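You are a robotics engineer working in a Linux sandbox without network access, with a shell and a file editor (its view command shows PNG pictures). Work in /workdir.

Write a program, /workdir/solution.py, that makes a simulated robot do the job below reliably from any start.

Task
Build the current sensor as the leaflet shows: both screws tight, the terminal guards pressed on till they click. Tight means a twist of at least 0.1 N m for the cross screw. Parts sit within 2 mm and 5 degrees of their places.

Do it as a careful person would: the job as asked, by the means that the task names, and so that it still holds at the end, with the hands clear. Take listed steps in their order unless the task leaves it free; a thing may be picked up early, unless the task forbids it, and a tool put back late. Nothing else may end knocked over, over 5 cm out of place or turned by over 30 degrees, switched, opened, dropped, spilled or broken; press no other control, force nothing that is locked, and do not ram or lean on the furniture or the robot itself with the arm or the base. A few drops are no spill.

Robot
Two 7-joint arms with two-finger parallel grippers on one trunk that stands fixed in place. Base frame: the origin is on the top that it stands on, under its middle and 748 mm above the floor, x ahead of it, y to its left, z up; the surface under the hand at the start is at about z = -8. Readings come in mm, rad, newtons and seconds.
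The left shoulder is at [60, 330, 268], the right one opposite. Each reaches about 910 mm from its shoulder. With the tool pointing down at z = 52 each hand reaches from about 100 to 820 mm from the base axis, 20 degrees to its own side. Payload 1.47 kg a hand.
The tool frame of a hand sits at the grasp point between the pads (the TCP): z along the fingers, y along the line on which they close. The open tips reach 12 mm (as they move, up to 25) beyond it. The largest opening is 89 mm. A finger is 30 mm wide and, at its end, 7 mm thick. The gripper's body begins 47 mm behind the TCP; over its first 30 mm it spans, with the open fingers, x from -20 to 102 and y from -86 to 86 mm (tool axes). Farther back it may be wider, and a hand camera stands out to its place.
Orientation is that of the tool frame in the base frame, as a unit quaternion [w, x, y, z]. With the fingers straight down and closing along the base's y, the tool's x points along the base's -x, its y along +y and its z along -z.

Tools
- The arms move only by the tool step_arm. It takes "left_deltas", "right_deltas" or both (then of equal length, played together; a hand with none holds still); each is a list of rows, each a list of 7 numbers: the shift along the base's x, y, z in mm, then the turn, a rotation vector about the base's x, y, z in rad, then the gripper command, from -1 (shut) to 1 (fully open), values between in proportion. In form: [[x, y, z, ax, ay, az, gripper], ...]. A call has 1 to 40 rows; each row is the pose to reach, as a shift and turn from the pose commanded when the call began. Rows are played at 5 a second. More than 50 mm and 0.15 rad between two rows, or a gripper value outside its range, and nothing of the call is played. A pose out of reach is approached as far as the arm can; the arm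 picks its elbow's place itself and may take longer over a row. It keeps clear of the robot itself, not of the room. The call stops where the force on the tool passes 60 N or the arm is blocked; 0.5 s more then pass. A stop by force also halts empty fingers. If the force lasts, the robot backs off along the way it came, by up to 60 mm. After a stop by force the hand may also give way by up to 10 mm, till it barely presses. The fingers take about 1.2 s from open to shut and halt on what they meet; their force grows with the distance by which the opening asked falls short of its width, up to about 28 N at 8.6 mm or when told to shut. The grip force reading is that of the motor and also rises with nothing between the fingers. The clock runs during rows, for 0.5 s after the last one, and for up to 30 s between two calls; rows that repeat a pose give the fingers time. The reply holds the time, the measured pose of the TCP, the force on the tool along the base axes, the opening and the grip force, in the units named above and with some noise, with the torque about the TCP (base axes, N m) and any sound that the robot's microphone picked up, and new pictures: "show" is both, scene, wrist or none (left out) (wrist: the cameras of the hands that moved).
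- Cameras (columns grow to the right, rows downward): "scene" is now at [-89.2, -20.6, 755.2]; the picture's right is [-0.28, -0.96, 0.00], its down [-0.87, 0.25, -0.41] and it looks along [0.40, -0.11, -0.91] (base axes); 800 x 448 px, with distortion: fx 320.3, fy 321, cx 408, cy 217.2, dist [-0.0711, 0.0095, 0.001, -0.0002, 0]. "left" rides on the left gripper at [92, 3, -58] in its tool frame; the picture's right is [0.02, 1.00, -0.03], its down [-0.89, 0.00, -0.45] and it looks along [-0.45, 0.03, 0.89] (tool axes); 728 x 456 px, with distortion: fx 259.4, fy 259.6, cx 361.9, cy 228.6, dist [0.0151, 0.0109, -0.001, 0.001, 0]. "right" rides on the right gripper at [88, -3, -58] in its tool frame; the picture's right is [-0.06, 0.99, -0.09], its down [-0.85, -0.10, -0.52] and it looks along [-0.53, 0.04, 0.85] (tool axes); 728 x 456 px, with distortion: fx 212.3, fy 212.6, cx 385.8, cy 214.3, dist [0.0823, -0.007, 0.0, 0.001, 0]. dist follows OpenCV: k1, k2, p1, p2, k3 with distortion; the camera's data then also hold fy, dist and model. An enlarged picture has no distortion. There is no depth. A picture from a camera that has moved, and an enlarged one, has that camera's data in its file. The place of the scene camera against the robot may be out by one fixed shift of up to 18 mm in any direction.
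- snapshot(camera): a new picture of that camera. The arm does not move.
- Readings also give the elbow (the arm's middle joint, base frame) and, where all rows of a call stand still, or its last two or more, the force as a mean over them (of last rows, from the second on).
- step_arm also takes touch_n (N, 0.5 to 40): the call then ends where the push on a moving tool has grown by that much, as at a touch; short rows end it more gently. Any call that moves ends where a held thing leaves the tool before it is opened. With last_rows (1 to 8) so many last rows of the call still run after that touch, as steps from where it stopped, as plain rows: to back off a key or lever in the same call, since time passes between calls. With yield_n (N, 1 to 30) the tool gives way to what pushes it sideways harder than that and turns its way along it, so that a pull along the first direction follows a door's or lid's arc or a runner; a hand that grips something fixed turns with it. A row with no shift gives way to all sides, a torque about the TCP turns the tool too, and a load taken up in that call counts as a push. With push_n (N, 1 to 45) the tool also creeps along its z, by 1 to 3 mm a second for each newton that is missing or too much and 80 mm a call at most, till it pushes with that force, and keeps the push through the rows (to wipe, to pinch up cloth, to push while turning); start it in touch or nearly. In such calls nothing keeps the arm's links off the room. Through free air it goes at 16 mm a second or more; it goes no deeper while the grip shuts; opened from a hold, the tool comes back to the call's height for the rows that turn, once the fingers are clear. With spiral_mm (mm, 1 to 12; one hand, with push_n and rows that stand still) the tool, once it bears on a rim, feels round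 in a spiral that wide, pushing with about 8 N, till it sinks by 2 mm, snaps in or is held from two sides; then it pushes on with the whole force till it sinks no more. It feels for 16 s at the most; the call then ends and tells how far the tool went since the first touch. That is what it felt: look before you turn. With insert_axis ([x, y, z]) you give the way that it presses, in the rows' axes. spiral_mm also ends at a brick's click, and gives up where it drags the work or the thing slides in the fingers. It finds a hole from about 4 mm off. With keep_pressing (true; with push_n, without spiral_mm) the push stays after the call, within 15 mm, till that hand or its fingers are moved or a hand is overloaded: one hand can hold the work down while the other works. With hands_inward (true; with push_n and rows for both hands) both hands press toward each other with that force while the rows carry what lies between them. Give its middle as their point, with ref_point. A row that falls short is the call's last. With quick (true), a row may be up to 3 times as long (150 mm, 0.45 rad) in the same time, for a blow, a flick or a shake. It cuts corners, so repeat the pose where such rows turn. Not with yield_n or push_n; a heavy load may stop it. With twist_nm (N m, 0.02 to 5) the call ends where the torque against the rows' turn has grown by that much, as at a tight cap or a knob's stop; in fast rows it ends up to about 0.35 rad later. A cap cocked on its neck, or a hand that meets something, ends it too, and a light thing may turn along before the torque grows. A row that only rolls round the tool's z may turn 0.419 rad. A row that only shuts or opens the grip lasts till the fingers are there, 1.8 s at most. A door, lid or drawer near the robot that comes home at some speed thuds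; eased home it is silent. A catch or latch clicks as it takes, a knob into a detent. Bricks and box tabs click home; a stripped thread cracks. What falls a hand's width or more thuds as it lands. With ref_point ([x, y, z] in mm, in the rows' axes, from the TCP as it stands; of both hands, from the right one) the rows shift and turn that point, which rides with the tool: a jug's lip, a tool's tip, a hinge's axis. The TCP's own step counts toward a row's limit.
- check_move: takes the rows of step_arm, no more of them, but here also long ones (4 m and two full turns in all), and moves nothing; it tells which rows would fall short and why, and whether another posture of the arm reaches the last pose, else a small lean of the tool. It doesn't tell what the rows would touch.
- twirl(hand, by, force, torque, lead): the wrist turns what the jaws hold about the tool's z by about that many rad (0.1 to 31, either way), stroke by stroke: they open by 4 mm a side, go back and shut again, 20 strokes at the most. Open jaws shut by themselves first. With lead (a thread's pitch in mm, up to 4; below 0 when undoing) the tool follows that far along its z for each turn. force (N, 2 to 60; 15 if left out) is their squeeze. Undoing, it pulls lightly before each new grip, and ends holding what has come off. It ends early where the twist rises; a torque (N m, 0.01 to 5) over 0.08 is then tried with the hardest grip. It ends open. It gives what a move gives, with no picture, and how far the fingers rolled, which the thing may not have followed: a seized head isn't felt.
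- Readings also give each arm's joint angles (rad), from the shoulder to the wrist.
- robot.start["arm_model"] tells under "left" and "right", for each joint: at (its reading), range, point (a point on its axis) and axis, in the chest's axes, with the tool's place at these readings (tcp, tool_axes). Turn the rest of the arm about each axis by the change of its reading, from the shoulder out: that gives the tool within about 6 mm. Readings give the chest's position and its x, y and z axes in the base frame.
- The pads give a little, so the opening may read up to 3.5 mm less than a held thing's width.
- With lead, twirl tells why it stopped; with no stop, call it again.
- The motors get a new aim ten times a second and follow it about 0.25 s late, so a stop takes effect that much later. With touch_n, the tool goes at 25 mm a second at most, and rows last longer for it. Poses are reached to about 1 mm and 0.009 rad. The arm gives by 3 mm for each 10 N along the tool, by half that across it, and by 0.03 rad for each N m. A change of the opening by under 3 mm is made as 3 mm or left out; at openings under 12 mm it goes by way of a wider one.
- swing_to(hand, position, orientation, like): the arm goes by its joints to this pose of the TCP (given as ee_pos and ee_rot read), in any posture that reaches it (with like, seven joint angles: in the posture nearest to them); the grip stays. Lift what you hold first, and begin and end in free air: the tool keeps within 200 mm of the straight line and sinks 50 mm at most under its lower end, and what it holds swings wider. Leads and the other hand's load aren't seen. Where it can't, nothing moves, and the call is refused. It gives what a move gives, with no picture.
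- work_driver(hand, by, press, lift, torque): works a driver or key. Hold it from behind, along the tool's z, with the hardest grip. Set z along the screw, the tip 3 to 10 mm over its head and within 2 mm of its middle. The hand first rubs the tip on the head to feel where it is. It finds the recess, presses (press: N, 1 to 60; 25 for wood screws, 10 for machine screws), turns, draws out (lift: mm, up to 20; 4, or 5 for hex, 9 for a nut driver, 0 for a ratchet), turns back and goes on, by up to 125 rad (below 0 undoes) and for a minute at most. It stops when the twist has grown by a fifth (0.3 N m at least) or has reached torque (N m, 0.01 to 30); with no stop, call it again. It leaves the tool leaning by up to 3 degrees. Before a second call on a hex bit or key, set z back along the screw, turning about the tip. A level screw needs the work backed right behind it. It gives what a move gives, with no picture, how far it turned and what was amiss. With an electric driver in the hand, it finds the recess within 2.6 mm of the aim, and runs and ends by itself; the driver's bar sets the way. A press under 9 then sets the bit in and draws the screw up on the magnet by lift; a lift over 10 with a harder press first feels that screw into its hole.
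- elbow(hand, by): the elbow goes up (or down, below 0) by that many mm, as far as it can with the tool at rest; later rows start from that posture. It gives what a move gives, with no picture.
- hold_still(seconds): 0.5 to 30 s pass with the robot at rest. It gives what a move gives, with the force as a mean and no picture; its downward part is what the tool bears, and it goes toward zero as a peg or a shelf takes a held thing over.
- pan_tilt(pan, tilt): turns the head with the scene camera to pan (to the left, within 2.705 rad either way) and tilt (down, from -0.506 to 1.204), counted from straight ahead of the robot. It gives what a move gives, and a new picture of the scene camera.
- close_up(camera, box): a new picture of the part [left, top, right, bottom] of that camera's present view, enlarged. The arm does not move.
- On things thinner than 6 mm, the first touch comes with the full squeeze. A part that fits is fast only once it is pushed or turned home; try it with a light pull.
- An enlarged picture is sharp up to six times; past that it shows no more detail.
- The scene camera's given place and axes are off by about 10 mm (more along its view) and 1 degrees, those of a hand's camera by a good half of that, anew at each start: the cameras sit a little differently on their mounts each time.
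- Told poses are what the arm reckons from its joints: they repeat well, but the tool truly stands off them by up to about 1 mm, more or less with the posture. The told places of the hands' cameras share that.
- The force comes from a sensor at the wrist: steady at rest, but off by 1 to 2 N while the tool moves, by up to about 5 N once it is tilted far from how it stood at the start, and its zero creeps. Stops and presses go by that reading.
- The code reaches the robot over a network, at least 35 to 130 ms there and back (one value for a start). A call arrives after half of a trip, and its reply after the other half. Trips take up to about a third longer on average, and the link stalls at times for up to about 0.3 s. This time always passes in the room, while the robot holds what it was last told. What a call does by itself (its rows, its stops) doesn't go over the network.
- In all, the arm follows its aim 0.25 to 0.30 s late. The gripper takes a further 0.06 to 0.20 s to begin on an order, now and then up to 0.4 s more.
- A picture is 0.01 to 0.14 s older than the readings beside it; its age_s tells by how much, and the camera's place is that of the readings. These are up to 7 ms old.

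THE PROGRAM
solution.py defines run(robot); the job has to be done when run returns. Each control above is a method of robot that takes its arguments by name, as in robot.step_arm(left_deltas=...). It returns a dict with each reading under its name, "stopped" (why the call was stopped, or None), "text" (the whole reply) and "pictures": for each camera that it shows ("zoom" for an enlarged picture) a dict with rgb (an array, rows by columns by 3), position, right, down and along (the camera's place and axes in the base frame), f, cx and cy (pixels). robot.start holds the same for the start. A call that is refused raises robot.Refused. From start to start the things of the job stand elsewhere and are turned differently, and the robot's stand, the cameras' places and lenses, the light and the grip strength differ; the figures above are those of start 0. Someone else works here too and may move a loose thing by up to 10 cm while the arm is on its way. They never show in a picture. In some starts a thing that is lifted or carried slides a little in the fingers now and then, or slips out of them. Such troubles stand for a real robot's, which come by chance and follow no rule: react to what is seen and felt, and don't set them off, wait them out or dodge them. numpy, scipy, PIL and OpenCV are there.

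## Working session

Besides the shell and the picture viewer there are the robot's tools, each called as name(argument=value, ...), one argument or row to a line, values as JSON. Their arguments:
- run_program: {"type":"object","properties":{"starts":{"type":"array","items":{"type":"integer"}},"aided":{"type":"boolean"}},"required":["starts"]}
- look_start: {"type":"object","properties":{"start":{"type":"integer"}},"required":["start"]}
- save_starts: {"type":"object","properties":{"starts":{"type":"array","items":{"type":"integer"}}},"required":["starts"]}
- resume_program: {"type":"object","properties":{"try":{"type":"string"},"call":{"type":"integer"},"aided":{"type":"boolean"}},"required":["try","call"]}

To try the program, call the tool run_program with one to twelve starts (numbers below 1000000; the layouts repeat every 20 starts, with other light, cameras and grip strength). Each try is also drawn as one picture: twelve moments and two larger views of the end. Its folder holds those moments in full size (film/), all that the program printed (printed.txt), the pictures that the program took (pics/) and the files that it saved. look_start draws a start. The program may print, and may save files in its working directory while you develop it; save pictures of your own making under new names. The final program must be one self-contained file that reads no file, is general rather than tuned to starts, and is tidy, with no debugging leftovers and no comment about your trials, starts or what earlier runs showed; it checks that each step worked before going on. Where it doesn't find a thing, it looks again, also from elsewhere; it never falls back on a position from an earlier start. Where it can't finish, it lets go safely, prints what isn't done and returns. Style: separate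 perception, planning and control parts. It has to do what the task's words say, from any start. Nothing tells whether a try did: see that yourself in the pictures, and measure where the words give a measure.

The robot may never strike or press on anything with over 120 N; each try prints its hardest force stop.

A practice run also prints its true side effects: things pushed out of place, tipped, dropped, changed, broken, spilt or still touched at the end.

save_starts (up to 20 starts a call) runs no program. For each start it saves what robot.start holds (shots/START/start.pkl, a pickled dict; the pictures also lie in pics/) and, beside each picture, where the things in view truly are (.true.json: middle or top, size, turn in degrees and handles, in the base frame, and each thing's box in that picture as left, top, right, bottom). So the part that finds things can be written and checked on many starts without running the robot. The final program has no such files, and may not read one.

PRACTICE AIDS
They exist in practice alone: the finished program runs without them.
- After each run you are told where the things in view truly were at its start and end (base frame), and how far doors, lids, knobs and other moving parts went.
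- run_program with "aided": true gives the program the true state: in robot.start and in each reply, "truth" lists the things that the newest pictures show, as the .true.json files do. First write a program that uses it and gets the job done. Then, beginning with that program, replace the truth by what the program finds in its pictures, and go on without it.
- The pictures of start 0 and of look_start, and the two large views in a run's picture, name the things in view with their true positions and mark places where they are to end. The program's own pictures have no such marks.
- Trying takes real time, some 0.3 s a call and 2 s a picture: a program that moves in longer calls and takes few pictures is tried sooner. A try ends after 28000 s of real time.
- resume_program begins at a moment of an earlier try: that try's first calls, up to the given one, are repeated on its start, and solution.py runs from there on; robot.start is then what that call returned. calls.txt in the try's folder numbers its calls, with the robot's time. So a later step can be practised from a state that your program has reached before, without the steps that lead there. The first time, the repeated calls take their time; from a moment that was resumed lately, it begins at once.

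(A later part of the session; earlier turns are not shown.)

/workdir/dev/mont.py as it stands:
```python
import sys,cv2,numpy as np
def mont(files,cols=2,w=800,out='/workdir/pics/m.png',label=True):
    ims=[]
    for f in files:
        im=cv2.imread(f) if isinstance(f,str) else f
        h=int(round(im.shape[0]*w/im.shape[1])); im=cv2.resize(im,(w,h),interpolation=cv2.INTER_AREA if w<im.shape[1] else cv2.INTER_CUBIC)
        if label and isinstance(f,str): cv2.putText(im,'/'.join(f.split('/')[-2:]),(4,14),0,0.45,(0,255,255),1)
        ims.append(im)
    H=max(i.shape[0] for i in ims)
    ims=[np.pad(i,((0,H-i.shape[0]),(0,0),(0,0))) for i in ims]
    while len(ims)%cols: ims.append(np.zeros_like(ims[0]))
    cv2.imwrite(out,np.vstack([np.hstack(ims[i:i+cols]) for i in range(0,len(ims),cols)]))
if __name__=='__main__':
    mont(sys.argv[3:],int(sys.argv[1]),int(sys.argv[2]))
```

```bash
cd /workdir; cat src/64_handle.py src/65_fit.py
```

```text
# ----------------------------------------------------------------------------------------------
# The job: finding, taking and laying down
# ----------------------------------------------------------------------------------------------

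def survey(rig, world):
    """Finds the loose things with the scene camera; those that it can't see stay as they were."""
    for arm in sorted(rig.arms, key=lambda a: -a.pose[2, 3]):
        arm.park()
    grid = np.array(box_corners(np.arange(-60, 700, 20), np.arange(-640, 641, 20), [0]))
    view = PlanView(rig.scene.mosaic(grid, 4.5), (-80, -660), (700, 660), world.table + 7, 2.0)
    keep([view.picture], 'survey')  # DEV
    world.backdrop = find_backdrop(view, world)
    found = recognise(view, world, [kind for kind in KINDS if len(world.fitted(kind)) < kind.count])
    world.things = [t for t in world.things if world.on_fixture(t.centre) or not in_sight(view.picture, t.centre)]
    world.take_note(found)
    world.surveyed = True
    log('survey', *[f'\n   {t.kind.name} {t.trust:.2f} {t.centre.round()} {np.degrees(tilt(t.pose)):.0f}' for t in world.things[2:] if t.seat is None])  # DEV


def search(rig, world, kind):
    """Looks for a thing with the hands' cameras, from one place after the other."""
    for (x, y), arm in itertools.product(((150, 480), (120, 120), (450, 450), (420, 130)), rig.arms):
        middle = np.array([x, y * arm.planner.side, world.table])
        try:
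            arm.other.park()
            arm.grip(FULL_GAP)
            arm.travel(arm.view(middle, 0.0, 0.4 if x < 300 else 0.0, 360))
        except Unreachable:
            continue
        arm.rest(1)
        grid = middle + box_corners(*[np.arange(-180, 181, 20)] * 2, [0])
        view = PlanView(arm.camera.mosaic(grid, 4.0), middle[:2] - 200, middle[:2] + 200, world.table + 7, 2.0)
        keep([view.picture], 'search')  # DEV
        view.blank(*[t for t in world.things if t.trust > SURE])
        found = recognise(view, world, [kind])
        log('search', middle, [(t.centre.round(), round(t.trust, 2)) for t in found])  # DEV
        world.take_note([t for t in found if t.trust > 0.45])
        if world.loose(kind):
            return


def search_sensor(rig, world, kind, poses):
    """Looks for a thing that may have fallen on the sensor, round one of these poses after the other."""
    for T in poses:
        thing = Thing(kind, world.shape(kind), T)
        thing.pose = shifted(T, (world.base.centre - thing.centre) * EZ)
        if look_closely(hover(rig, thing), thing, world, 40) > 0.62:
            world.take_note([thing])
            return


def locate(rig, world, kind):
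    """The loose things of a kind; if none is known, they are looked for."""
    if not world.surveyed:
        survey(rig, world)
    while world.strays:
        stray = world.strays.pop()
        if sum(t.kind is stray.kind and t.trust > SURE for t in world.things) < stray.kind.count:
            search_sensor(rig, world, stray.kind, [stray.pose])
    if not world.loose(kind):
        search(rig, world, kind)
    if not world.loose(kind):
        search_sensor(rig, world, kind, [world.base.pose @ pose(place) for place in box_corners((0, -70, 70), (-35, 35), [0])])
    if not world.loose(kind):
        world.surveyed, world.empty_spots = False, []
        raise Trouble(f"no {kind.name} is to be seen")
    return world.loose(kind)


def hover(rig, thing):
    """Brings a hand's camera over a thing, unless one is there; gives that arm."""
    for arm in rig.arms:
        if norm((arm.pose[:3, 3] - thing.centre)[:2]) < thing.radius + 15 and arm.pose[2, 2] < -0.8:
            return arm
    views = [(planner.effort(T, 0) + rig.random.uniform(0, 1), arm, T) for arm, planner in rig.planners.items()
             for T in (arm.view(thing.centre, yaw, 0.45, 160 + thing.radius) for yaw in np.arange(8) * np.pi / 4)
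             if planner.hand_room(T)[0] > 15]
    if not views:
        raise Unreachable(f"no camera gets near the {thing.kind.name}")
    _, arm, T = min(views, key=first)
    arm.other.park()
    arm.travel(T)
    return arm


def pictures_around(arm, thing, margin):
    """Close-ups of a thing from where the hand is and from two places beside that."""
    here, box = arm.pose, apply(thing.pose, thing.shape.box)
    pictures, side = [arm.camera.close_up(box, margin)], unit(here[:3, 1] * (1, 1, 0))
    for way in (side, -side, np.cross(side, EZ), np.cross(EZ, side)):
        planner, poses = arm.planner, blend(arm.pose, shifted(here, 45 * way + 5 * EZ), 46)
        if len(pictures) < 3 and planner.hand_room(poses).min() > 12 and planner.follow(arm.joints, poses) is not None:
            arm.play(poses)
            arm.rest(1)
            pictures.append(arm.camera.close_up(box, margin))
    return pictures


def measure_base(arm, world):
    picture = arm.camera.close_up(apply(world.base.pose, world.base.shape.box), 6)
    fit = find_base_again(picture, world)
    keep([picture], 'base', tool=arm.pose, prior=world.base.pose, fit=fit.pose)  # DEV
    log('base', round(fit.support, 2), difference(world.base.pose, fit.pose)[0], round(1e3 * difference(world.base.pose, fit.pose)[1][2]))  # DEV
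    if fit.support > 0.4:
        world.move_base(pose(fit.pose[:3, 3], rot(heading(fit.pose) * EZ)))


def look_closely(arm, thing, world, reach=15):
    """Measures a resting thing and its neighbours; gives the share of its edges that the pictures confirm."""
    arm.rest(1)
    if world.on_fixture(thing.centre):
        measure_base(arm, world)
    neighbours = world.near(thing.centre, thing.radius + 45, [thing, world.fixture, world.base, *world.fitted()])
    wide = arm.camera.close_up(apply(thing.pose, thing.shape.box), 55) if neighbours else None
    for other in neighbours:
        if share_in_view(wide, other) > 0.4:
            fit = find_again(wide, other, 7)
            log('neighbour', other.kind.name, round(fit.support, 2), difference(other.pose, fit.pose)[0])  # DEV
            other.pose = unrolled(other.kind, fit.pose) if fit.support > 0.45 else other.pose
    pictures = pictures_around(arm, thing, reach + 5)
    fit = find_resting(pictures, thing, world, reach)
    log('look', thing.kind.name, round(fit.support, 2), fit.pose[:3, 3], difference(thing.pose, fit.pose)[0], round(np.degrees(tilt(fit.pose))), 'views', len(pictures))  # DEV
    keep(pictures, 'look', fit=fit.pose, kind=thing.kind.name, prior=thing.pose, reach=reach, world=world_state(world))  # DEV
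    if fit.support > 0.45:
        thing.pose, thing.trust = fit.pose, fit.support
    return fit.support


def make_sure_of(arm, thing, world):
    if look_closely(arm, thing, world) <= 0.45:
        world.empty_spots.append((thing.kind, thing.centre))
        raise Lost(thing, "is not where it seemed to be")


def creep(arm, target, heights, direction=EZ, touch=5.0):
    """Nears the target in stages, making up for the arm's lag at each; tells whether it met something."""
    return any(arm.move(shifted(target, height * direction), touch_n=touch) for height in heights)


def take(plan, world, planning):
    """Picks a thing up; gives the plan as it stands after a close look, or None if there is none then."""
    arm, thing = plan.arm, plan.thing
    arm.other.park()
    arm.grip(plan.opening)
    arm.travel(backed(plan.tool, min(standoff(world, plan.tool, plan.opening, thing), 50 + thing.radius)), plan.way)
    make_sure_of(arm, thing, world)
    plan = None if burdens(world, thing) else planning({arm: arm.planner}, world, thing)
    if plan is None:
        return None
    log('plan', arm.side, round(plan.cost, 1), 'hold', plan.hold.tool[:3, 3], plan.hold.tool[:3, 2], 'open', round(plan.opening - plan.hold.width), 'to', plan.place[:3, 3], plan.place[2, :3], len(plan.way))  # DEV
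    arm.grip(plan.opening)
    arm.travel(backed(plan.tool, 35), plan.way)
    arm.rest(1)
    picture = arm.camera.close_up(apply(thing.pose, thing.shape.box), 6)
    fit = fit_pose([picture], *thing.screen, (1, 1, 0, 0, 0, 0.02), 1.5, screens_round(world, thing))
    keep([picture], 'near', fit=fit.pose, kind=thing.kind.name)  # DEV
    log('check', round(fit.support, 2), difference(thing.pose, fit.pose)[0])  # DEV
    if fit.support < 0.6 * thing.trust:
        raise Lost(thing, "has been moved")
    thing.pose = fit.pose
    world.homes.setdefault(thing.kind, thing.pose)
    grasp(plan)
    arm.move(backed(arm.pose, LIFT), 10)
    return plan


def grasp(plan):
    """Brings the open fingers round the thing and shuts them."""
    arm, thing = plan.arm, plan.thing
    creep(arm, plan.tool, (16, 6, 2, 0), -plan.tool[:3, 2])
    log('at grasp', difference(arm.pose, plan.tool)[0])  # DEV
    if norm(difference(arm.pose, plan.tool)[0]) < 2.5:
        arm.grip(0)
    if not max(plan.hold.width - 3.5, 1.5) < arm.gap < plan.hold.width + 2.5:
        arm.planner.setbacks.append((3, plan.tool))
        arm.grip(plan.opening)
        arm.move(backed(arm.pose, 40))
        raise Lost(thing, "did not come between the fingers")
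    arm.load, arm.hold, arm.load_pose = thing, plan.hold, squeezed(inverse(arm.pose) @ thing.pose, plan.hold)


def squeezed(T, hold):
    """The pose in the tool frame that a thing takes when the pads have centred it and turned it square."""
    grip = T @ hold.tool
    square = rot(np.cross(grip[:3, 1], EY)) @ grip[:3, :3]
    return pose(grip[:3, 3] * (1, 0, 1), square) @ inverse(hold.tool)


def measure_load(arm, cameras=()):
    """Finds how the load sits between the fingers now; gives the share of its edges that the pictures confirm."""
    arm.rest(1)
    thing = arm.load
    thing.pose = arm.pose @ arm.load_pose
    pictures = [camera.close_up(apply(thing.pose, thing.shape.box), 8) for camera in (arm.camera, *cameras)]
    fit = find_in_hand(pictures, thing, arm.pose)
    keep(pictures, 'held', tool=arm.pose, prior=thing.pose, fit=fit.pose, kind=thing.kind.name)  # DEV
    log('held', round(fit.support, 2), difference(arm.load_pose, inverse(arm.pose) @ fit.pose)[0], (1e3 * difference(arm.load_pose, inverse(arm.pose) @ fit.pose)[1]).round(), 'at', (inverse(arm.pose) @ fit.pose)[:3, 3])  # DEV
    if fit.support > 0.4:
        thing.pose, arm.load_pose = fit.pose, inverse(arm.pose) @ fit.pose
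    return fit.support


def set_down(arm, tool):
    """Lowers the load toward this tool pose till it bears on something, and lets go."""
    creep(arm, tool, (14, 4, -4), touch=3.0)
    log('laid down', arm.load.kind.name, tool[:3, 3], difference(arm.pose, tool)[0])  # DEV
    thing = arm.load
    arm.release(10)
    arm.move(shifted(backed(arm.pose, 35), 10 * EZ), 15)
    thing.pose = levelled(thing.kind, thing.shape, thing.pose, arm.world.table)


def lay_down(arm, world, place=None):
    """Lays the load on the table, at the given pose or else on a free patch."""
    arm.other.park()
    arm.load.pose = arm.pose @ arm.load_pose
    places = [T for _, T in sorted(free_places(world, arm.load, arm.hold), key=first)]
    tools = [T @ arm.hold.tool for T in [place, *places] if T is not None]
    tools = [T for T in tools if arm.planner.effort(T, LIFT) < np.inf]
    if not tools:
        raise Unreachable(f"there is no place for the {arm.load.kind.name}")
    tool = next((T for T in tools if arm.ways(shifted(T, LIFT * EZ), [T])), tools[0])
    arm.travel(shifted(tool, LIFT * EZ), [tool])
    set_down(arm, tool)


def make_way(rig, world, things):
    """Lays one of the things, or a part that lies on or next to it, on a free patch of the table."""
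    movable = [t for stage in STAGES for t in world.loose(stage.kind)] + things
    on_top = [t for thing in things for t in burdens(world, thing)]
    nearby = [t for thing in things for t in sorted(world.near(thing.centre, thing.radius + 15, things),
                                                    key=lambda t, thing=thing: norm(t.centre - thing.centre) - t.radius)]
    for thing in on_top + things + nearby:
        plan = plan_moving(rig.planners, world, thing) if thing in movable and not burdens(world, thing) else None
        log('make way', thing.kind and thing.kind.name, thing.centre, plan and plan.cost)  # DEV
        if plan:
            if plan := take(plan, world, plan_moving):
                lay_down(plan.arm, world, plan.place)
            return
    make_sure_of(hover(rig, things[0]), things[0], world)


def fetch(rig, world, kind, planning):
    """Takes a thing of this kind in hand, first one that lies on the sensor; gives the plan that was followed."""
    for _ in range(6):
        things = locate(rig, world, kind)
        things = [t for t in things if world.on_fixture(t.centre)] or things
        plans = [planning(rig.planners, world, thing) for thing in things if not burdens(world, thing)]
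        log('plans', [p and (p.arm.side, round(float(p.cost), 1), p.thing.centre.round().tolist()) for p in plans], 'cpu', round(time.process_time()))  # DEV
        plan = cheapest(p for p in plans if p and p.thing.trust > SURE) or cheapest(plans)
        if plan is None:
            make_way(rig, world, things)
        elif plan := take(plan, world, planning):
            return plan
    world.empty_spots.append((kind, things[0].centre))
    raise Lost(things[0], "lies where no hand gets at it")
# ----------------------------------------------------------------------------------------------
# The job: fitting the parts
# ----------------------------------------------------------------------------------------------

NUDGES = [radius * rot(angle * EZ) @ EX for radius, angles in ((0, (0, 0)), (0.8, (0, 4, 2, 6)), (1.5, (1, 5, 3, 7)))
          for angle in np.multiply(angles, np.pi / 4)]


def is_seated(thing, T, world):
    """Whether a part at pose T is as good as on its seat."""
    seat = apply(world.base.pose @ thing.seat, thing.shape.box)
    gaps = cdist(apply(T, thing.shape.box), seat).min(1)
    upright = quarter_turns(thing, T[2, :3]) == 0
    return upright and norm(apply(T, thing.shape.box).mean(0) - seat.mean(0)) < 2.0 and gaps.max() < 3.5


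def insert(arm, seat, stage, world):
    """Lowers the held part onto its seat; if it is stopped short, lifts it, looks again and tries anew."""
    thing, entry = arm.load, stage.entry * world.scale

    def target(nudge=(0, 0, 0)):
        return world.base.pose @ shifted(seat, nudge) @ inverse(arm.load_pose)

    def look():
        if measure_load(arm) < 0.3 or norm(rotvec(arm.load_pose @ arm.hold.tool)) > 0.3:
            raise Trouble(f"the {thing.kind.name} has shifted in the fingers")
        measure_base(arm, world)

    top = max(apply(t.pose, t.shape.box)[:, 2].max() for t in [world.base, *world.fitted()])
    clear = top + 6 - apply(world.base.pose @ seat, thing.shape.box)[:, 2].min()
    arm.travel(shifted(target(), (clear + 10) * EZ), [target()])
    if thing.kind is not HOOD:
        look()
        creep(arm, target(), (clear, entry + 6))
    for nudge in NUDGES:
        if thing.kind is HOOD:
            arm.travel(shifted(target(-65 * EY), (clear + 10) * EZ))
            look()
            arm.move(shifted(target(), clear * EZ), 20)
        else:
            look()
        met = creep(arm, target(nudge), (entry + 3, entry + 1, entry - 2, -1.5), touch=stage.touch)
        log('crept', met, difference(arm.pose, target())[0])  # DEV
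        if arm.pose[2, 3] - target()[2, 3] < 1.5:
            measure_load(arm)
            if abs(arm.pose[2, 3] - target()[2, 3]) < 3 and tilt(thing.pose @ inverse(seat)) * thing.radius < 2.5:
                return
        arm.shift(max(target()[2, 3] + entry + 5 - arm.pose[2, 3], 4) * EZ, 10)
    raise Trouble(f"the {thing.kind.name} does not go in")


def put_in(plan, stage, world):
    """Puts the held part on its seat and lets go."""
    arm, thing, seat = plan.arm, plan.thing, inverse(world.base.pose) @ plan.place
    insert(arm, seat, stage, world)
    arm.release(3.2 if thing.kind is GUARD else 5)
    thing.seat = seat
    arm.shift(60 * EZ, 12)


def unseat(thing):
    thing.seat, thing.secured = None, False
    return Trouble(f"the {thing.kind.name} does not sit in its place")


def confirm(rig, thing, world):
    """Makes sure that a part has stayed on its seat."""
    arm = hover(rig, thing)
    arm.rest(1)
    measure_base(arm, world)
    picture = arm.camera.close_up(apply(thing.pose, thing.shape.box), 8)
    fit = fit_pose([picture], *thing.screen, (0.5, 0.5, 0.5, 0.02, 0.02, 0.02), 1.5, screens_round(world, thing))
    keep([picture], 'seated', prior=thing.pose, fit=fit.pose, kind=thing.kind.name)  # DEV
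    log('seated', round(fit.support, 2), *difference(thing.pose, fit.pose))  # DEV
    if fit.support < 0.55 or not is_seated(thing, fit.pose, world):
        if look_closely(arm, thing, world) < 0.4 or not is_seated(thing, thing.pose, world):
            raise unseat(thing)


def come_over(rig, world, tools, opening):
    """Brings the handier arm over one of these tool poses, given in the base's frame; gives the arm and that pose."""
    arm, tool = easiest(rig.planners, [world.base.pose @ T for T in tools])
    within_base = inverse(world.base.pose) @ tool
    arm.other.park()
    arm.grip(opening)
    arm.travel(shifted(tool, 40 * EZ), [tool])
    arm.rest(1)
    measure_base(arm, world)
    return arm, world.base.pose @ within_base


def run_down(rig, screw, world):
    """Turns a screw that stands in its hole down with the fingers."""
    seat = pose((*screw.seat[:2, 3], HOOD_TOP * world.scale))
    arm, tool = come_over(rig, world, [seat @ Hold(tool_down(2.8 * EZ, k * np.pi / 4), 20).tool for k in range(8)], 20)
    left, stopped = 36.0, "the fingers met something" if creep(arm, tool, (14, 6, 0), touch=3.0) else None
    while left > 3.5 and not stopped:
        reply = rig.call("twirl", hand=arm.side, by=min(left, 31), force=15, lead=0.25)
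        left, stopped = left - max(reply["fingers rolled"], 5), reply["stopped"]
    arm.rest()
    arm.shift(40 * EZ, 12)
    arm.rest(1)
    measure_base(arm, world)
    pictures = pictures_around(arm, screw, 10)
    fit, height = find_standing_screw(pictures, screw, world)
    keep(pictures, 'seated', fit=fit.pose, kind='screw')  # DEV
    log('seated', round(fit.support, 2), round(height, 1), fit.pose[:3, 3] - screw_hole(screw, world))  # DEV
    if fit.support < 0.4 or norm((fit.pose[:3, 3] - screw_hole(screw, world))[:2]) > 3:
        raise unseat(screw)
    screw.seat = shifted(seat, height * EZ)


def press_home(rig, guard, world):
    """Presses a guard that sits on its studs with the shut fingers, harder and harder, till it clicks."""
    y, top = guard.seat[1, 3], (BAR_TOP + GUARD_HEIGHT) * world.scale
    guard.seat = pose((0, y, BAR_TOP * world.scale), guard.seat[:3, :3])
    for x in (0, -30, 30):
        tools = [Hold(tool_down((x, y + 1.5 * np.sign(y), top), yaw), 0).tool for yaw in (0, np.pi)]
        arm, tool = come_over(rig, world, tools, 0)
        met = creep(arm, tool, (14, 6, -3), touch=3.0)
        height = arm.pose[2, 3] - tool[2, 3]
        log('guard height', met, height)  # DEV
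        for force in (14, 24, 34, 45) if met and height < 5 else ():
            if not clicked(rig):
                arm.play([arm.pose] * 12, push_n=force)
        log('guard pressed', rig.heard, arm.pose[2, 3] - tool[2, 3], arm.read('ft_force'))  # DEV
        arm.shift(50 * EZ, 12)
        if clicked(rig):
            return
        if not met or height >= 5:
            break
    raise unseat(guard)


def clicked(rig):
    return "snap" in rig.heard or "click" in rig.heard


def fit_part(rig, world, stage, number):
    """Brings a part to the stage's seat of this number, unless one sits there, and secures it."""
    seat = stage.seat(number, world.scale)
    if not world.fitted_at(stage.kind, seat):
        log('=====', stage.kind.name, 'call', SPY[0].n, 'real', round(time.time() - SPY[0].t0)); save_state(rig, world, SPY[0].n)  # DEV
        plan = fetch(rig, world, stage.kind, functools.partial(plan_fitting, seat=seat))
        rig.heard = ""
        put_in(plan, stage, world)
    thing = world.fitted_at(stage.kind, seat)
    if not thing.secured:
        {SCREW: run_down, GUARD: press_home}.get(stage.kind, confirm)(rig, thing, world)
        thing.secured = True


def centre_sensor(rig, world):
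    """Slides the sensor by its hood back to where the base stood, if the work has moved it in the fixture."""
    width = np.ptp(world.shape(HOOD).bounds[:, 1])
    holds = [Hold(tool_down((0, 0, HOOD_TOP * world.scale - 7), yaw), width) for yaw in (0, np.pi)]
    for _ in range(3):
        arm, tool = come_over(rig, world, [hold.tool for hold in holds], width + 10)
        shift, spin = difference(world.base.pose, world.base_home)
        log('off centre', shift, spin)  # DEV
        if norm(shift[:2]) < 1.0 and norm(spin) < 0.02:
            return
        if not creep(arm, tool, (14, 4, 0)):
            arm.grip(0)
            arm.move(shifted(world.base_home, -shift[2] * EZ) @ inverse(world.base.pose) @ tool, touch_n=20)
            arm.grip(width + 10)
        arm.shift(40 * EZ, 12)
```

```bash
cd /workdir; cat src/66_drive.py src/68_job.py; cat dev/res.sh dev/tr.sh; cat dev/main1.py
```

```text
# ----------------------------------------------------------------------------------------------
# The job: tightening the screws with the screwdriver
# ----------------------------------------------------------------------------------------------

TWIST, STROKE = 0.22, 2.6


def holds_from_behind(arm):
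    return arm.load is not None and arm.load.kind is DRIVER and abs(arm.hold.tool[2, 2]) > 0.9


def hand_over(giver):
    """Passes the screwdriver to the other hand: from a hold across it to one from behind, or back."""
    taker, driver, scale = giver.other, giver.load, giver.world.scale
    back = holds_from_behind(giver)
    side = (giver if back else taker).planner.side
    hold = nose_holds(scale)[0] if back else rear_hold(scale, side)
    plan = Plan(taker, driver, hold, hold.width + 18)
    taker.park()
    giver.travel(meeting_pose(side) @ inverse(giver.load_pose))
    taker.grip(plan.opening)
    taker.travel(backed(meeting_pose(side) @ hold.tool, 100))
    for _ in range(3):
        measure_load(giver, [taker.camera])
        shift, spin = difference(driver.pose, meeting_pose(side))
        if norm(shift) < 6 and norm(spin) < 0.06:
            break
        giver.move(meeting_pose(side) @ inverse(giver.load_pose), touch_n=5)
        driver.pose = giver.pose @ giver.load_pose
    grasp(plan)
    giver.release(18)
    giver.move(backed(giver.pose, 100))
    giver.park()


def watching_pose(helper, point, world):
    """An easy pose from which the helper's camera sees the point from the side, askew to the base; and that side."""
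    planner = helper.lone_planner
    yaws = heading(world.base.pose) + np.add.outer(np.arange(4) * QUARTER, (0.55, 1.0)).ravel()
    views = [(helper.view(point, yaw, 1.05, 250), yaw) for yaw in yaws if np.sin(yaw) * planner.side > 0.55]
    return min(views, key=lambda view: planner.effort(view[0], 0) + 99 * (planner.hand_room(view[0])[0] < 15))


def held_tip(arm):
    """The point of the held screwdriver in the tool frame."""
    return apply(arm.load_pose, arm.load.shape.bounds[0, 2] * EZ)


def measure_tip(arm, screw, world):
    """Finds tip and screw with both hands' cameras; gives the way from the tip to the head, and the head's height."""
    arm.rest(1)
    guess, head = apply(arm.pose, held_tip(arm)), apply(screw.pose, HEAD_HEIGHT * EZ)
    pictures = [arm.other.camera.close_up([head, guess + 15 * EZ], 20), arm.camera.close_up([head, guess + 50 * EZ], 16)]
    tip = find_tip(pictures, guess, arm.pose, world.scale)
    seen, height = find_screw(pictures, screw, world, tip.pose)
    way = apply(seen.pose, HEAD_HEIGHT * world.scale * EZ) - tip.pose[:3, 3]
    keep(pictures, 'tip', fit=seen.pose, kind='screw', more=[('tip', tip.pose)])  # DEV
    log('tip', round(tip.support, 2), (inverse(arm.pose) @ tip.pose)[:3, 3], 'screw', round(seen.support, 2), round(height, 1), 'way', way)  # DEV
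    if min(tip.support, seen.support) < 0.35:
        raise Trouble("the tip of the screwdriver is not to be seen at the screw")
    point = apply(inverse(arm.pose), tip.pose[:3, 3])
    arm.load_pose = turn(np.cross(unit(held_tip(arm)), unit(point))) @ arm.load_pose
    arm.load_pose = shifted(arm.load_pose, point - held_tip(arm))
    screw.pose = seen.pose
    return way, height


def stroke(arm, screw, world):
    """Sets the bit into the screw's head and turns it once under pressure; tells whether the screw is tight."""
    for _ in range(4):
        way, _ = measure_tip(arm, screw, world)
        if norm(way[:2]) < 0.9 and way[2] > -7:
            break
        arm.shift(way + 4.5 * EZ, touch_n=3)
    arm.shift(-12 * EZ, touch_n=3)
    angles = [0, 0, 0, 0, *np.linspace(0, STROKE, 30), STROKE - 0.08, STROKE - 0.08]
    poses = [swung(arm.pose, apply(arm.pose, held_tip(arm)), -angle * EZ) for angle in angles]
    if "torque" not in (arm.play(poses, push_n=10, twist_nm=TWIST) or ""):
        return False
    arm.shift(6 * EZ)
    way, height = measure_tip(arm, screw, world)
    return norm(way[:2]) < 3.5 and height < 2.5


def drive(arm, screw, world):
    """Turns a screw with the screwdriver till it is tight, while the other hand's camera watches."""
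    def above(height, angle=0.0):
        place = screw.pose[:3, 3] + (HEAD_HEIGHT + height + norm(held_tip(arm))) * EZ
        return tool_down(place, yaw - angle) @ turn(np.cross(unit(held_tip(arm)), EZ))

    helper = arm.other
    helper.park()
    view, yaw = watching_pose(helper, screw.pose[:3, 3], world)
    yaw -= min((-QUARTER, QUARTER), key=lambda angle: arm.planner.effort(above(0, angle + STROKE / 2), 35))
    arm.travel(above(35), [above(0), above(0, STROKE)])
    arm.rest(1)
    measure_base(arm, world)
    helper.grip(FULL_GAP)
    helper.travel(view)
    for _ in range(10):
        creep(arm, above(0), (20, 14), touch=3.0)
        screw.tight = stroke(arm, screw, world)
        arm.shift(28 * EZ, 12)
        if screw.tight:
            return
    raise Trouble("a screw does not get tight")


def tighten_screws(rig, world):
    log('===== tighten', 'call', SPY[0].n, 'real', round(time.time() - SPY[0].t0)); save_state(rig, world, SPY[0].n)  # DEV
    slack = [screw for screw in world.fitted(SCREW) if not screw.tight]
    if slack:
        giver = fetch(rig, world, DRIVER, plan_handing).arm
        hand_over(giver)
        for screw in slack:
            drive(giver.other, screw, world)


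def return_driver(rig, world):
    """Makes sure that the screwdriver lies where it was taken from."""
    survey(rig, world)
    driver, home = locate(rig, world, DRIVER)[0], Thing(DRIVER, world.shape(DRIVER), world.homes[DRIVER])
    log('driver off by', driver.centre - home.centre, bearing(driver) - bearing(home))  # DEV
    if norm(driver.centre - home.centre) > 25 or abs(wrap(bearing(driver) - bearing(home))) > 0.25:
        lay_down(fetch(rig, world, DRIVER, plan_returning).arm, world, home.pose)
# ----------------------------------------------------------------------------------------------
# The job as a whole
# ----------------------------------------------------------------------------------------------

def prepare(rig, world):
    """Finds the fixture and calibrates the cameras on it."""
    rig.turn_head(0.0, 1.15)
    world.fixture.pose = world.base.pose = pose((350, 0, world.table + PLATE_THICKNESS), rot(-QUARTER * EZ))
    for arm in sorted(rig.arms, key=lambda a: -abs(a.pose[1, 3])):
        arm.park()
    T = find_fixture(rig.scene.whole(), world, (100, -550), (700, 550), np.radians(np.arange(-180, 0, 4)), 3)
    if T is None:
        raise Trouble("the fixture is not to be seen")
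    world.fixture.pose = world.base.pose = T
    for arm in rig.arms:
        calibrate_hand(arm, world)
        arm.park()
    calibrate_scene(rig.scene, world)
    world.base_home = world.base.pose


def free_hands(rig, world):
    """Lays down whatever the hands hold."""
    for arm in filter(holds_from_behind, rig.arms):
        hand_over(arm)
    for arm in rig.arms:
        if arm.load:
            lay_down(arm, world, world.homes[DRIVER] if arm.load.kind is DRIVER else None)


def persist(step, rig, world, tries=12):
    """Does a step with free hands, and does it anew after trouble."""
    for tries_left in reversed(range(tries)):
        try:
            free_hands(rig, world)
            step(rig, world)
            return
        except Trouble as trouble:
            log('TROUBLE', repr(trouble), [f.name for f in traceback.extract_tb(trouble.__traceback__)][1:], 'call', SPY[0].n)  # DEV
            if isinstance(trouble, Lost) and all(arm.load is not trouble.thing for arm in rig.arms):
                world.forget(trouble.thing)
            if not tries_left:
                raise


def clear_hands(rig, _):
    for arm in rig.arms:
        arm.park()


def steps():
    """The steps of the job in their order, each with its name."""
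    yield "finding the base", prepare
    for stage in STAGES:
        for number in range(stage.kind.count):
            yield f"{stage.kind.name} {number + 1}", functools.partial(fit_part, stage=stage, number=number)
        if stage.kind is SCREW:
            yield "tightening the screws", tighten_screws
            yield "putting the screwdriver back", return_driver
    yield "centring the sensor in the fixture", centre_sensor


def run(robot):
    world = World()
    rig = Rig(robot, world)
    work(rig, world, list(steps()))


def work(rig, world, to_do):
    try:
        while to_do:
            persist(to_do[0][1], rig, world)
            del to_do[0]
        print("The current sensor is built.")
    except Trouble as trouble:
        print(f"Gave up because {trouble}. Not done: {', '.join(name for name, _ in to_do)}.")
    try:
        persist(clear_hands, rig, world)
    except Trouble as trouble:
        print(f"The hands are not clear: {trouble}.")
#!/bin/bash
# res.sh [RUN CALL] : installs the dev harness, for a resume or for a fresh run
cd /workdir; cp dev/main1.py solution.py
[ -n "$1" ] && sed -i "s/^RESUME=None/RESUME=('$1',$2)/" solution.py
grep ^RESUME solution.py
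#!/bin/bash
# tr.sh RUN : troubles per start
for d in /workdir/runs/$1*; do echo "== $(basename $d) $(grep '^END' $d/log.txt | cut -c1-60)"; grep '^TROUBLE\|Error' $d/log.txt | sed "s/TROUBLE //; s/'//g; s/fit_part, //; s/, /,/g; s/the //g" | cut -c1-${W:-150} | awk '{k=$0; sub(/ call .*/,"",k); n=$NF; if(k==p){printf " %s",n}else{printf "%s  %s", (NR>1?"\n":""), $0}; p=k} END{if(NR)print ""}'; done
exec(open('/workdir/dev/dlib.py').read())
RESUME=None
def run(robot):
    robot=Spy(robot); SPY.append(robot); todo=list(steps())
    if RESUME: rig,world=load_state(robot,glob.glob('/workdir/runs/%s*/state_%d.pkl'%RESUME)[0]); todo=todo[1:]
    else: world=World(); rig=Rig(robot,world)
    try: work(rig,world,todo)
    except Exception: log(traceback.format_exc()); print('CRASHED')
    log('END real',round(time.time()-robot.t0),'cpu',round(time.process_time()),'left',[n for n,_ in todo]); pickle.dump(KEPT,open('kept.pkl','wb'))
```

```bash
cd /workdir; cat dev/show.py dev/olib.py dev/dlib.py; grep -n "guard" runs/030_start128/log.txt | cut -c1-200 | head -20
```

```text
# show.py RUN label [indices] | show.py RUN:call RUN:call ... : overlays of kept pictures
exec(open('/workdir/dev/olib.py').read())
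def get(name):
    run=glob.glob(f'/workdir/runs/{name}*')[0]; D=pickle.load(open(f'{run}/kept.pkl','rb')); st=sorted(glob.glob(f'{run}/state_*'))
    scale=float(os.environ.get('S',0)) or pickle.load(open(st[0],'rb'))['scale']
    return [dict(d,scale=scale) for d in D]
if ':' in sys.argv[1]:
    D=[]
    for a in sys.argv[1:]:
        name,calls=a.split(':'); A=get(name)
        for c in calls.split(','):
            lab=c.rstrip('0123456789'); n=int(c[len(lab):]); D.append(min((d for d in A if d['label'].startswith(lab)),key=lambda d:abs(d['n']-n)))
            if D[-1]['label']=='tip': D[-1:]=[d for d in A if d['n']==D[-1]['n']]
else:
    D=[d for d in get(sys.argv[1]) if d['label'] in sys.argv[2].split(',')]
    if len(sys.argv)<4: print([d['n'] for d in D]); sys.exit()
    D=[D[int(i)] for i in sys.argv[3].split(',')]
ims=[]
for d in D:
    p=unpack(d); scale=d['scale']; sh=next((k.shape for k in KINDS if k.name==d.get('kind')),base_shape()).scaled(scale)
    im=draw(p,[(sh,d['fit'])]+[(globals()[n+'_shape']().scaled(scale),T) for n,T in d.get('more',[])] if 'fit' in d and not os.environ.get('RAW') else [],2 if p.size[0]<1000 else 1,float(os.environ.get('G',0.8))); cv2.putText(im,f"{d['label']} #{d['n']}",(8,30),0,1,(0,255,255),2); ims.append(im)
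n=len(ims); cols=1 if n==1 else 2 if n<=4 else 3; mont(ims,cols,{1:1000,2:640,3:500}[cols])
import pickle,os,sys,glob,time
sys.path.insert(0,'/workdir/dev')
for f in sorted(glob.glob('/workdir/src/[0-9]*.py')): exec(compile(open(f).read(),f,'exec'))
from mont import mont
np.set_printoptions(precision=2,suppress=True,linewidth=200)
def campose(p): 
    U,_,V=np.linalg.svd(np.stack([p['right'],p['down'],p['along']],1)); return pose(p['position'],U@V)
def load(run):
    S=pickle.load(open(glob.glob(f'/workdir/runs/{run}*/shots.pkl')[0],'rb')); out=[]
    for p in S:
        q=Picture(p,campose(p),p['cam']); q.d=p; q.told=q.camera.copy(); q.label=p['name']; out.append(q)
    return out
def ortho(p,T,hx,hy,res=4,grid=10,gamma=1):
    xs=np.arange(-hx*res,hx*res+1)/res; ys=-np.arange(-hy*res,hy*res+1)/res
    G=np.stack([*np.meshgrid(xs,ys),np.zeros((len(ys),len(xs)))],-1)
    im=p.colours(apply(T,G))[:,:,::-1]; im=(255*(im/255.)**gamma).astype(np.uint8).copy()
    if grid:
        o=im.copy()
        for v in range(-int(hx//grid)*grid,int(hx)+1,grid):
            u=int((v+hx)*res); cv2.line(o,(u,0),(u,im.shape[0]),(0,255,255),1)
        for v in range(-int(hy//grid)*grid,int(hy)+1,grid):
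            u=int((hy-v)*res); cv2.line(o,(0,u),(im.shape[1],u),(0,255,255),1)
        im=cv2.addWeighted(im,0.75,o,0.25,0)
        for v in range(-int(hx//grid)*grid,int(hx)+1,grid): cv2.putText(im,str(v),(int((v+hx)*res)-8,10),0,0.33,(0,0,255),1)
        for v in range(-int(hy//grid)*grid,int(hy)+1,grid): cv2.putText(im,str(v),(0,int((hy-v)*res)+3),0,0.33,(0,0,255),1)
    return im
def draw(p,items,up=2,gamma=1,screens=()):
    im=cv2.resize((255*(p.rgb[:,:,::-1]/255.)**gamma).astype(np.uint8),None,fx=up,fy=up,interpolation=cv2.INTER_CUBIC)
    for k,(sh,T) in enumerate(items):
        P,_=visible_edges(p,sh,T,screens)
        for u in p.project(apply(T,P)): cv2.circle(im,tuple(np.round(((u+0.5)*up-0.5)*16).astype(int)),20,[(0,0,255),(0,255,255),(255,0,255),(255,255,0)][k%4],-1,cv2.LINE_AA,4)
    return im
def unpack(d):
    p=Picture(dict(d,rgb=cv2.imread(d['rgb'])[:,:,::-1].copy() if isinstance(d['rgb'],str) else cv2.imdecode(d['rgb'],1)),d['camera'].copy(),d['name']); p.screens=[(hand_shape(g),T) for g,T in d['hands']]; p.d=d; return p
log=print
def make_world(st):
    world=World(); world.__dict__.update(st.get('more',{})); world.table=st['table']; world.resize(st['scale'])
    if 'backdrop' in st: world.backdrop.__dict__.update(st['backdrop'])
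    for i,(k,d) in enumerate(st['things']):
        if i>1: kind=next(x for x in KINDS if x.name==k); world.things.append(Thing(kind,world.shape(kind),None))
        world.things[i].__dict__.update(d)
    return world
def offline(run,n=None):
    fs=sorted(glob.glob(f'/workdir/runs/{run}*/state_*'),key=lambda f:int(f.split('_')[-1][:-4])); f=fs[1] if n is None else min(fs,key=lambda f:abs(int(f.split('_')[-1][:-4])-n))
    st=pickle.load(open(f,'rb')); world=make_world(st)
    class R: start=st['start']
    rig=Rig(R,world)
    for c,(t,e) in zip((rig.scene,*[a.camera for a in rig.arms]),st['cams']): c.told,c.error=t,e
    return rig,world
# development harness: loads src, logs calls, keeps pictures
import builtins,glob,os,pickle,time,traceback,sys
for _f in sorted(glob.glob('/workdir/src/[0-9]*.py')): exec(compile(open(_f).read(),_f,'exec'))
np.set_printoptions(precision=2,suppress=True,linewidth=220)
_log=open('log.txt','w')
def log(*a): builtins.print(*a,file=_log,flush=True)
class Spy:
    def __init__(s,robot): s._r=robot; s.start=robot.start; s.Refused=robot.Refused; s.n=0; s.truth={}; s.t0=time.time()
    def __getattr__(s,name):
        f=getattr(s._r,name)
        def g(**kw):
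            if time.time()-s.t0>LIMIT[0]: raise TimeoutError('real time')
            s.n+=1; side='left' if 'left_deltas' in kw else 'right' if 'right_deltas' in kw else kw.get('hand')
            short={k:(f'{len(v)}x{np.array(v[-1])}' if k.endswith('deltas') else np.array(v) if isinstance(v,list) else v) for k,v in kw.items() if k!='orientation'}
            short=' '.join(f'{k}={v}' for k,v in short.items())
            try: r=f(**kw)
            except s.Refused as e: log(f'  #{s.n} {name} {short} REFUSED {e}'); raise
            if name=='check_move': log(f'  #{s.n} {name} {short} {r["text"][:200]}')
            elif side and 't' in r:
                extra=r['text'].split('head pan, tilt')[-1].split('\n',1)[1:]
                log(f'  #{s.n} t{r["t"]} {name} {short} -> {r[side+"_ee_pos"]} F{r[side+"_ft_force"]} M{r[side+"_moment"]} g{r[side+"_finger_gap"]}', np.array(r[side+'_joint angles']) if name=='swing_to' else '', ' | '.join(extra).replace('\n',' | ').replace('the force on the tool changed by as much as was asked; the commanded pose now lies on the row\'s line, as far along as the tool got','TOUCH')[:400],*[f'{k}={r[k]}' for k in r if 'sound' in k or 'heard' in k])
            else: log(f'  #{s.n} {name} {short}')
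            s.last=r
            return r
        return g
def stash(p):
    os.makedirs('kept',exist_ok=True); path=os.path.abspath(f'kept/{len(KEPT)}.jpg'); cv2.imwrite(path,p.rgb[:,:,::-1],[cv2.IMWRITE_JPEG_QUALITY,97,cv2.IMWRITE_JPEG_SAMPLING_FACTOR,cv2.IMWRITE_JPEG_SAMPLING_FACTOR_444]); return path
def pack(p,**kw): return dict(rgb=stash(p),f=p.focal[0],fy=p.focal[1],cx=p.centre[0],cy=p.centre[1],dist=p.dist,camera=p.camera,name=p.name,hands=[(sh.gap,T) for sh,T in p.screens],**kw)
KEPT=[]; SPY=[]; LIMIT=[3000]
def keep(pictures,label,**kw):
    for p in pictures: KEPT.append(pack(p,label=label,n=SPY[0].n,truth=SPY[0].last.get('truth'),**kw))
def world_state(world):
    kn=lambda t: t.kind.name if t.kind else None
    return dict(more={k:getattr(world,k) for k in ('base_home','surveyed')},homes={k.name:v for k,v in world.homes.items()},table=world.table,scale=world.scale,things=[(kn(t),{k:v for k,v in t.__dict__.items() if k not in('kind','shape')}) for t in world.things])
def save_state(rig,world,name):
    st=dict(n=SPY[0].n,backdrop=world.backdrop.__dict__,**world_state(world),
      cams=[(c.told,c.error) for c in (rig.scene,*[a.camera for a in rig.arms])],opening=[a.opening for a in rig.arms],start={k:v for k,v in SPY[0].start.items()})
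    pickle.dump(st,open(f'state_{name}.pkl','wb'))
def load_state(robot,path):
    st=pickle.load(open(path,'rb')); now=robot.start; robot.start=st['start']; robot.n=st['n']; world=World(); rig=Rig(robot,world)
    world.__dict__.update(st.get('more',{})); world.table=st['table']; world.resize(st['scale']); world.backdrop.__dict__.update(st['backdrop'])
    for i,(k,d) in enumerate(st['things']):
        if i>1: kind=next(x for x in KINDS if x.name==k); world.things.append(Thing(kind,world.shape(kind),None))
        world.things[i].__dict__.update(d)
    world.homes={k:st['homes'][k.name] for k in KINDS if k.name in st['homes']}
    for c,(t,e) in zip((rig.scene,*[a.camera for a in rig.arms]),st['cams']): c.told,c.error=t,e
    for a,o in zip(rig.arms,st['opening']): a.opening=o
    rig.call('hold_still',seconds=0.5)
    return rig,world
86:   terminal guard 0.73 [ 114. -183.   -0.] 0 
87:   terminal guard 0.71 [142.   5.  -0.] 0 
1132:   terminal guard 0.73 [ 114. -183.   -0.] 0 
1133:   terminal guard 0.71 [142.   5.  -0.] 0 
1264:neighbour terminal guard 0.61 [ 1.24  0.13 -0.14]
1520:   terminal guard 0.72 [ 114. -183.   -0.] 0 
1521:   terminal guard 0.71 [142.   5.  -0.] 0 
1638:   terminal guard 0.74 [ 114. -182.   -0.] 0 
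1639:   terminal guard 0.71 [142.   5.  -0.] 0 
2201:   terminal guard 0.72 [ 114. -183.   -0.] 0 
2202:   terminal guard 0.71 [142.   5.  -0.] 0
2204:===== terminal guard call 1601 real 3408
2219:look terminal guard 0.61 [ 115.35 -182.18   -8.12] [ 1.5   0.34 -1.06] 2 views 3
2267:guard height True 0.12832589650700754
2268:guard pressed snap 0.12832589650700754 [ 0.5 -0.7 -0.1]
2270:===== terminal guard call 1650 real 3475
2272:make way terminal guard [142.15   4.65  -0.39] 3.790789022248407
2290:look terminal guard 0.59 [142.62   4.54  -7.2 ] [ 0.47 -0.12 -0.13] 0 views 3
2309:laid down terminal guard [ 223.25 -131.55   21.38] [ 0.15 -0.25 -0.62]
2328:look terminal guard 0.66 [ 220.1  -119.78   -8.06] [ 0.27 -0.26 -0.99] 2 views 3
```

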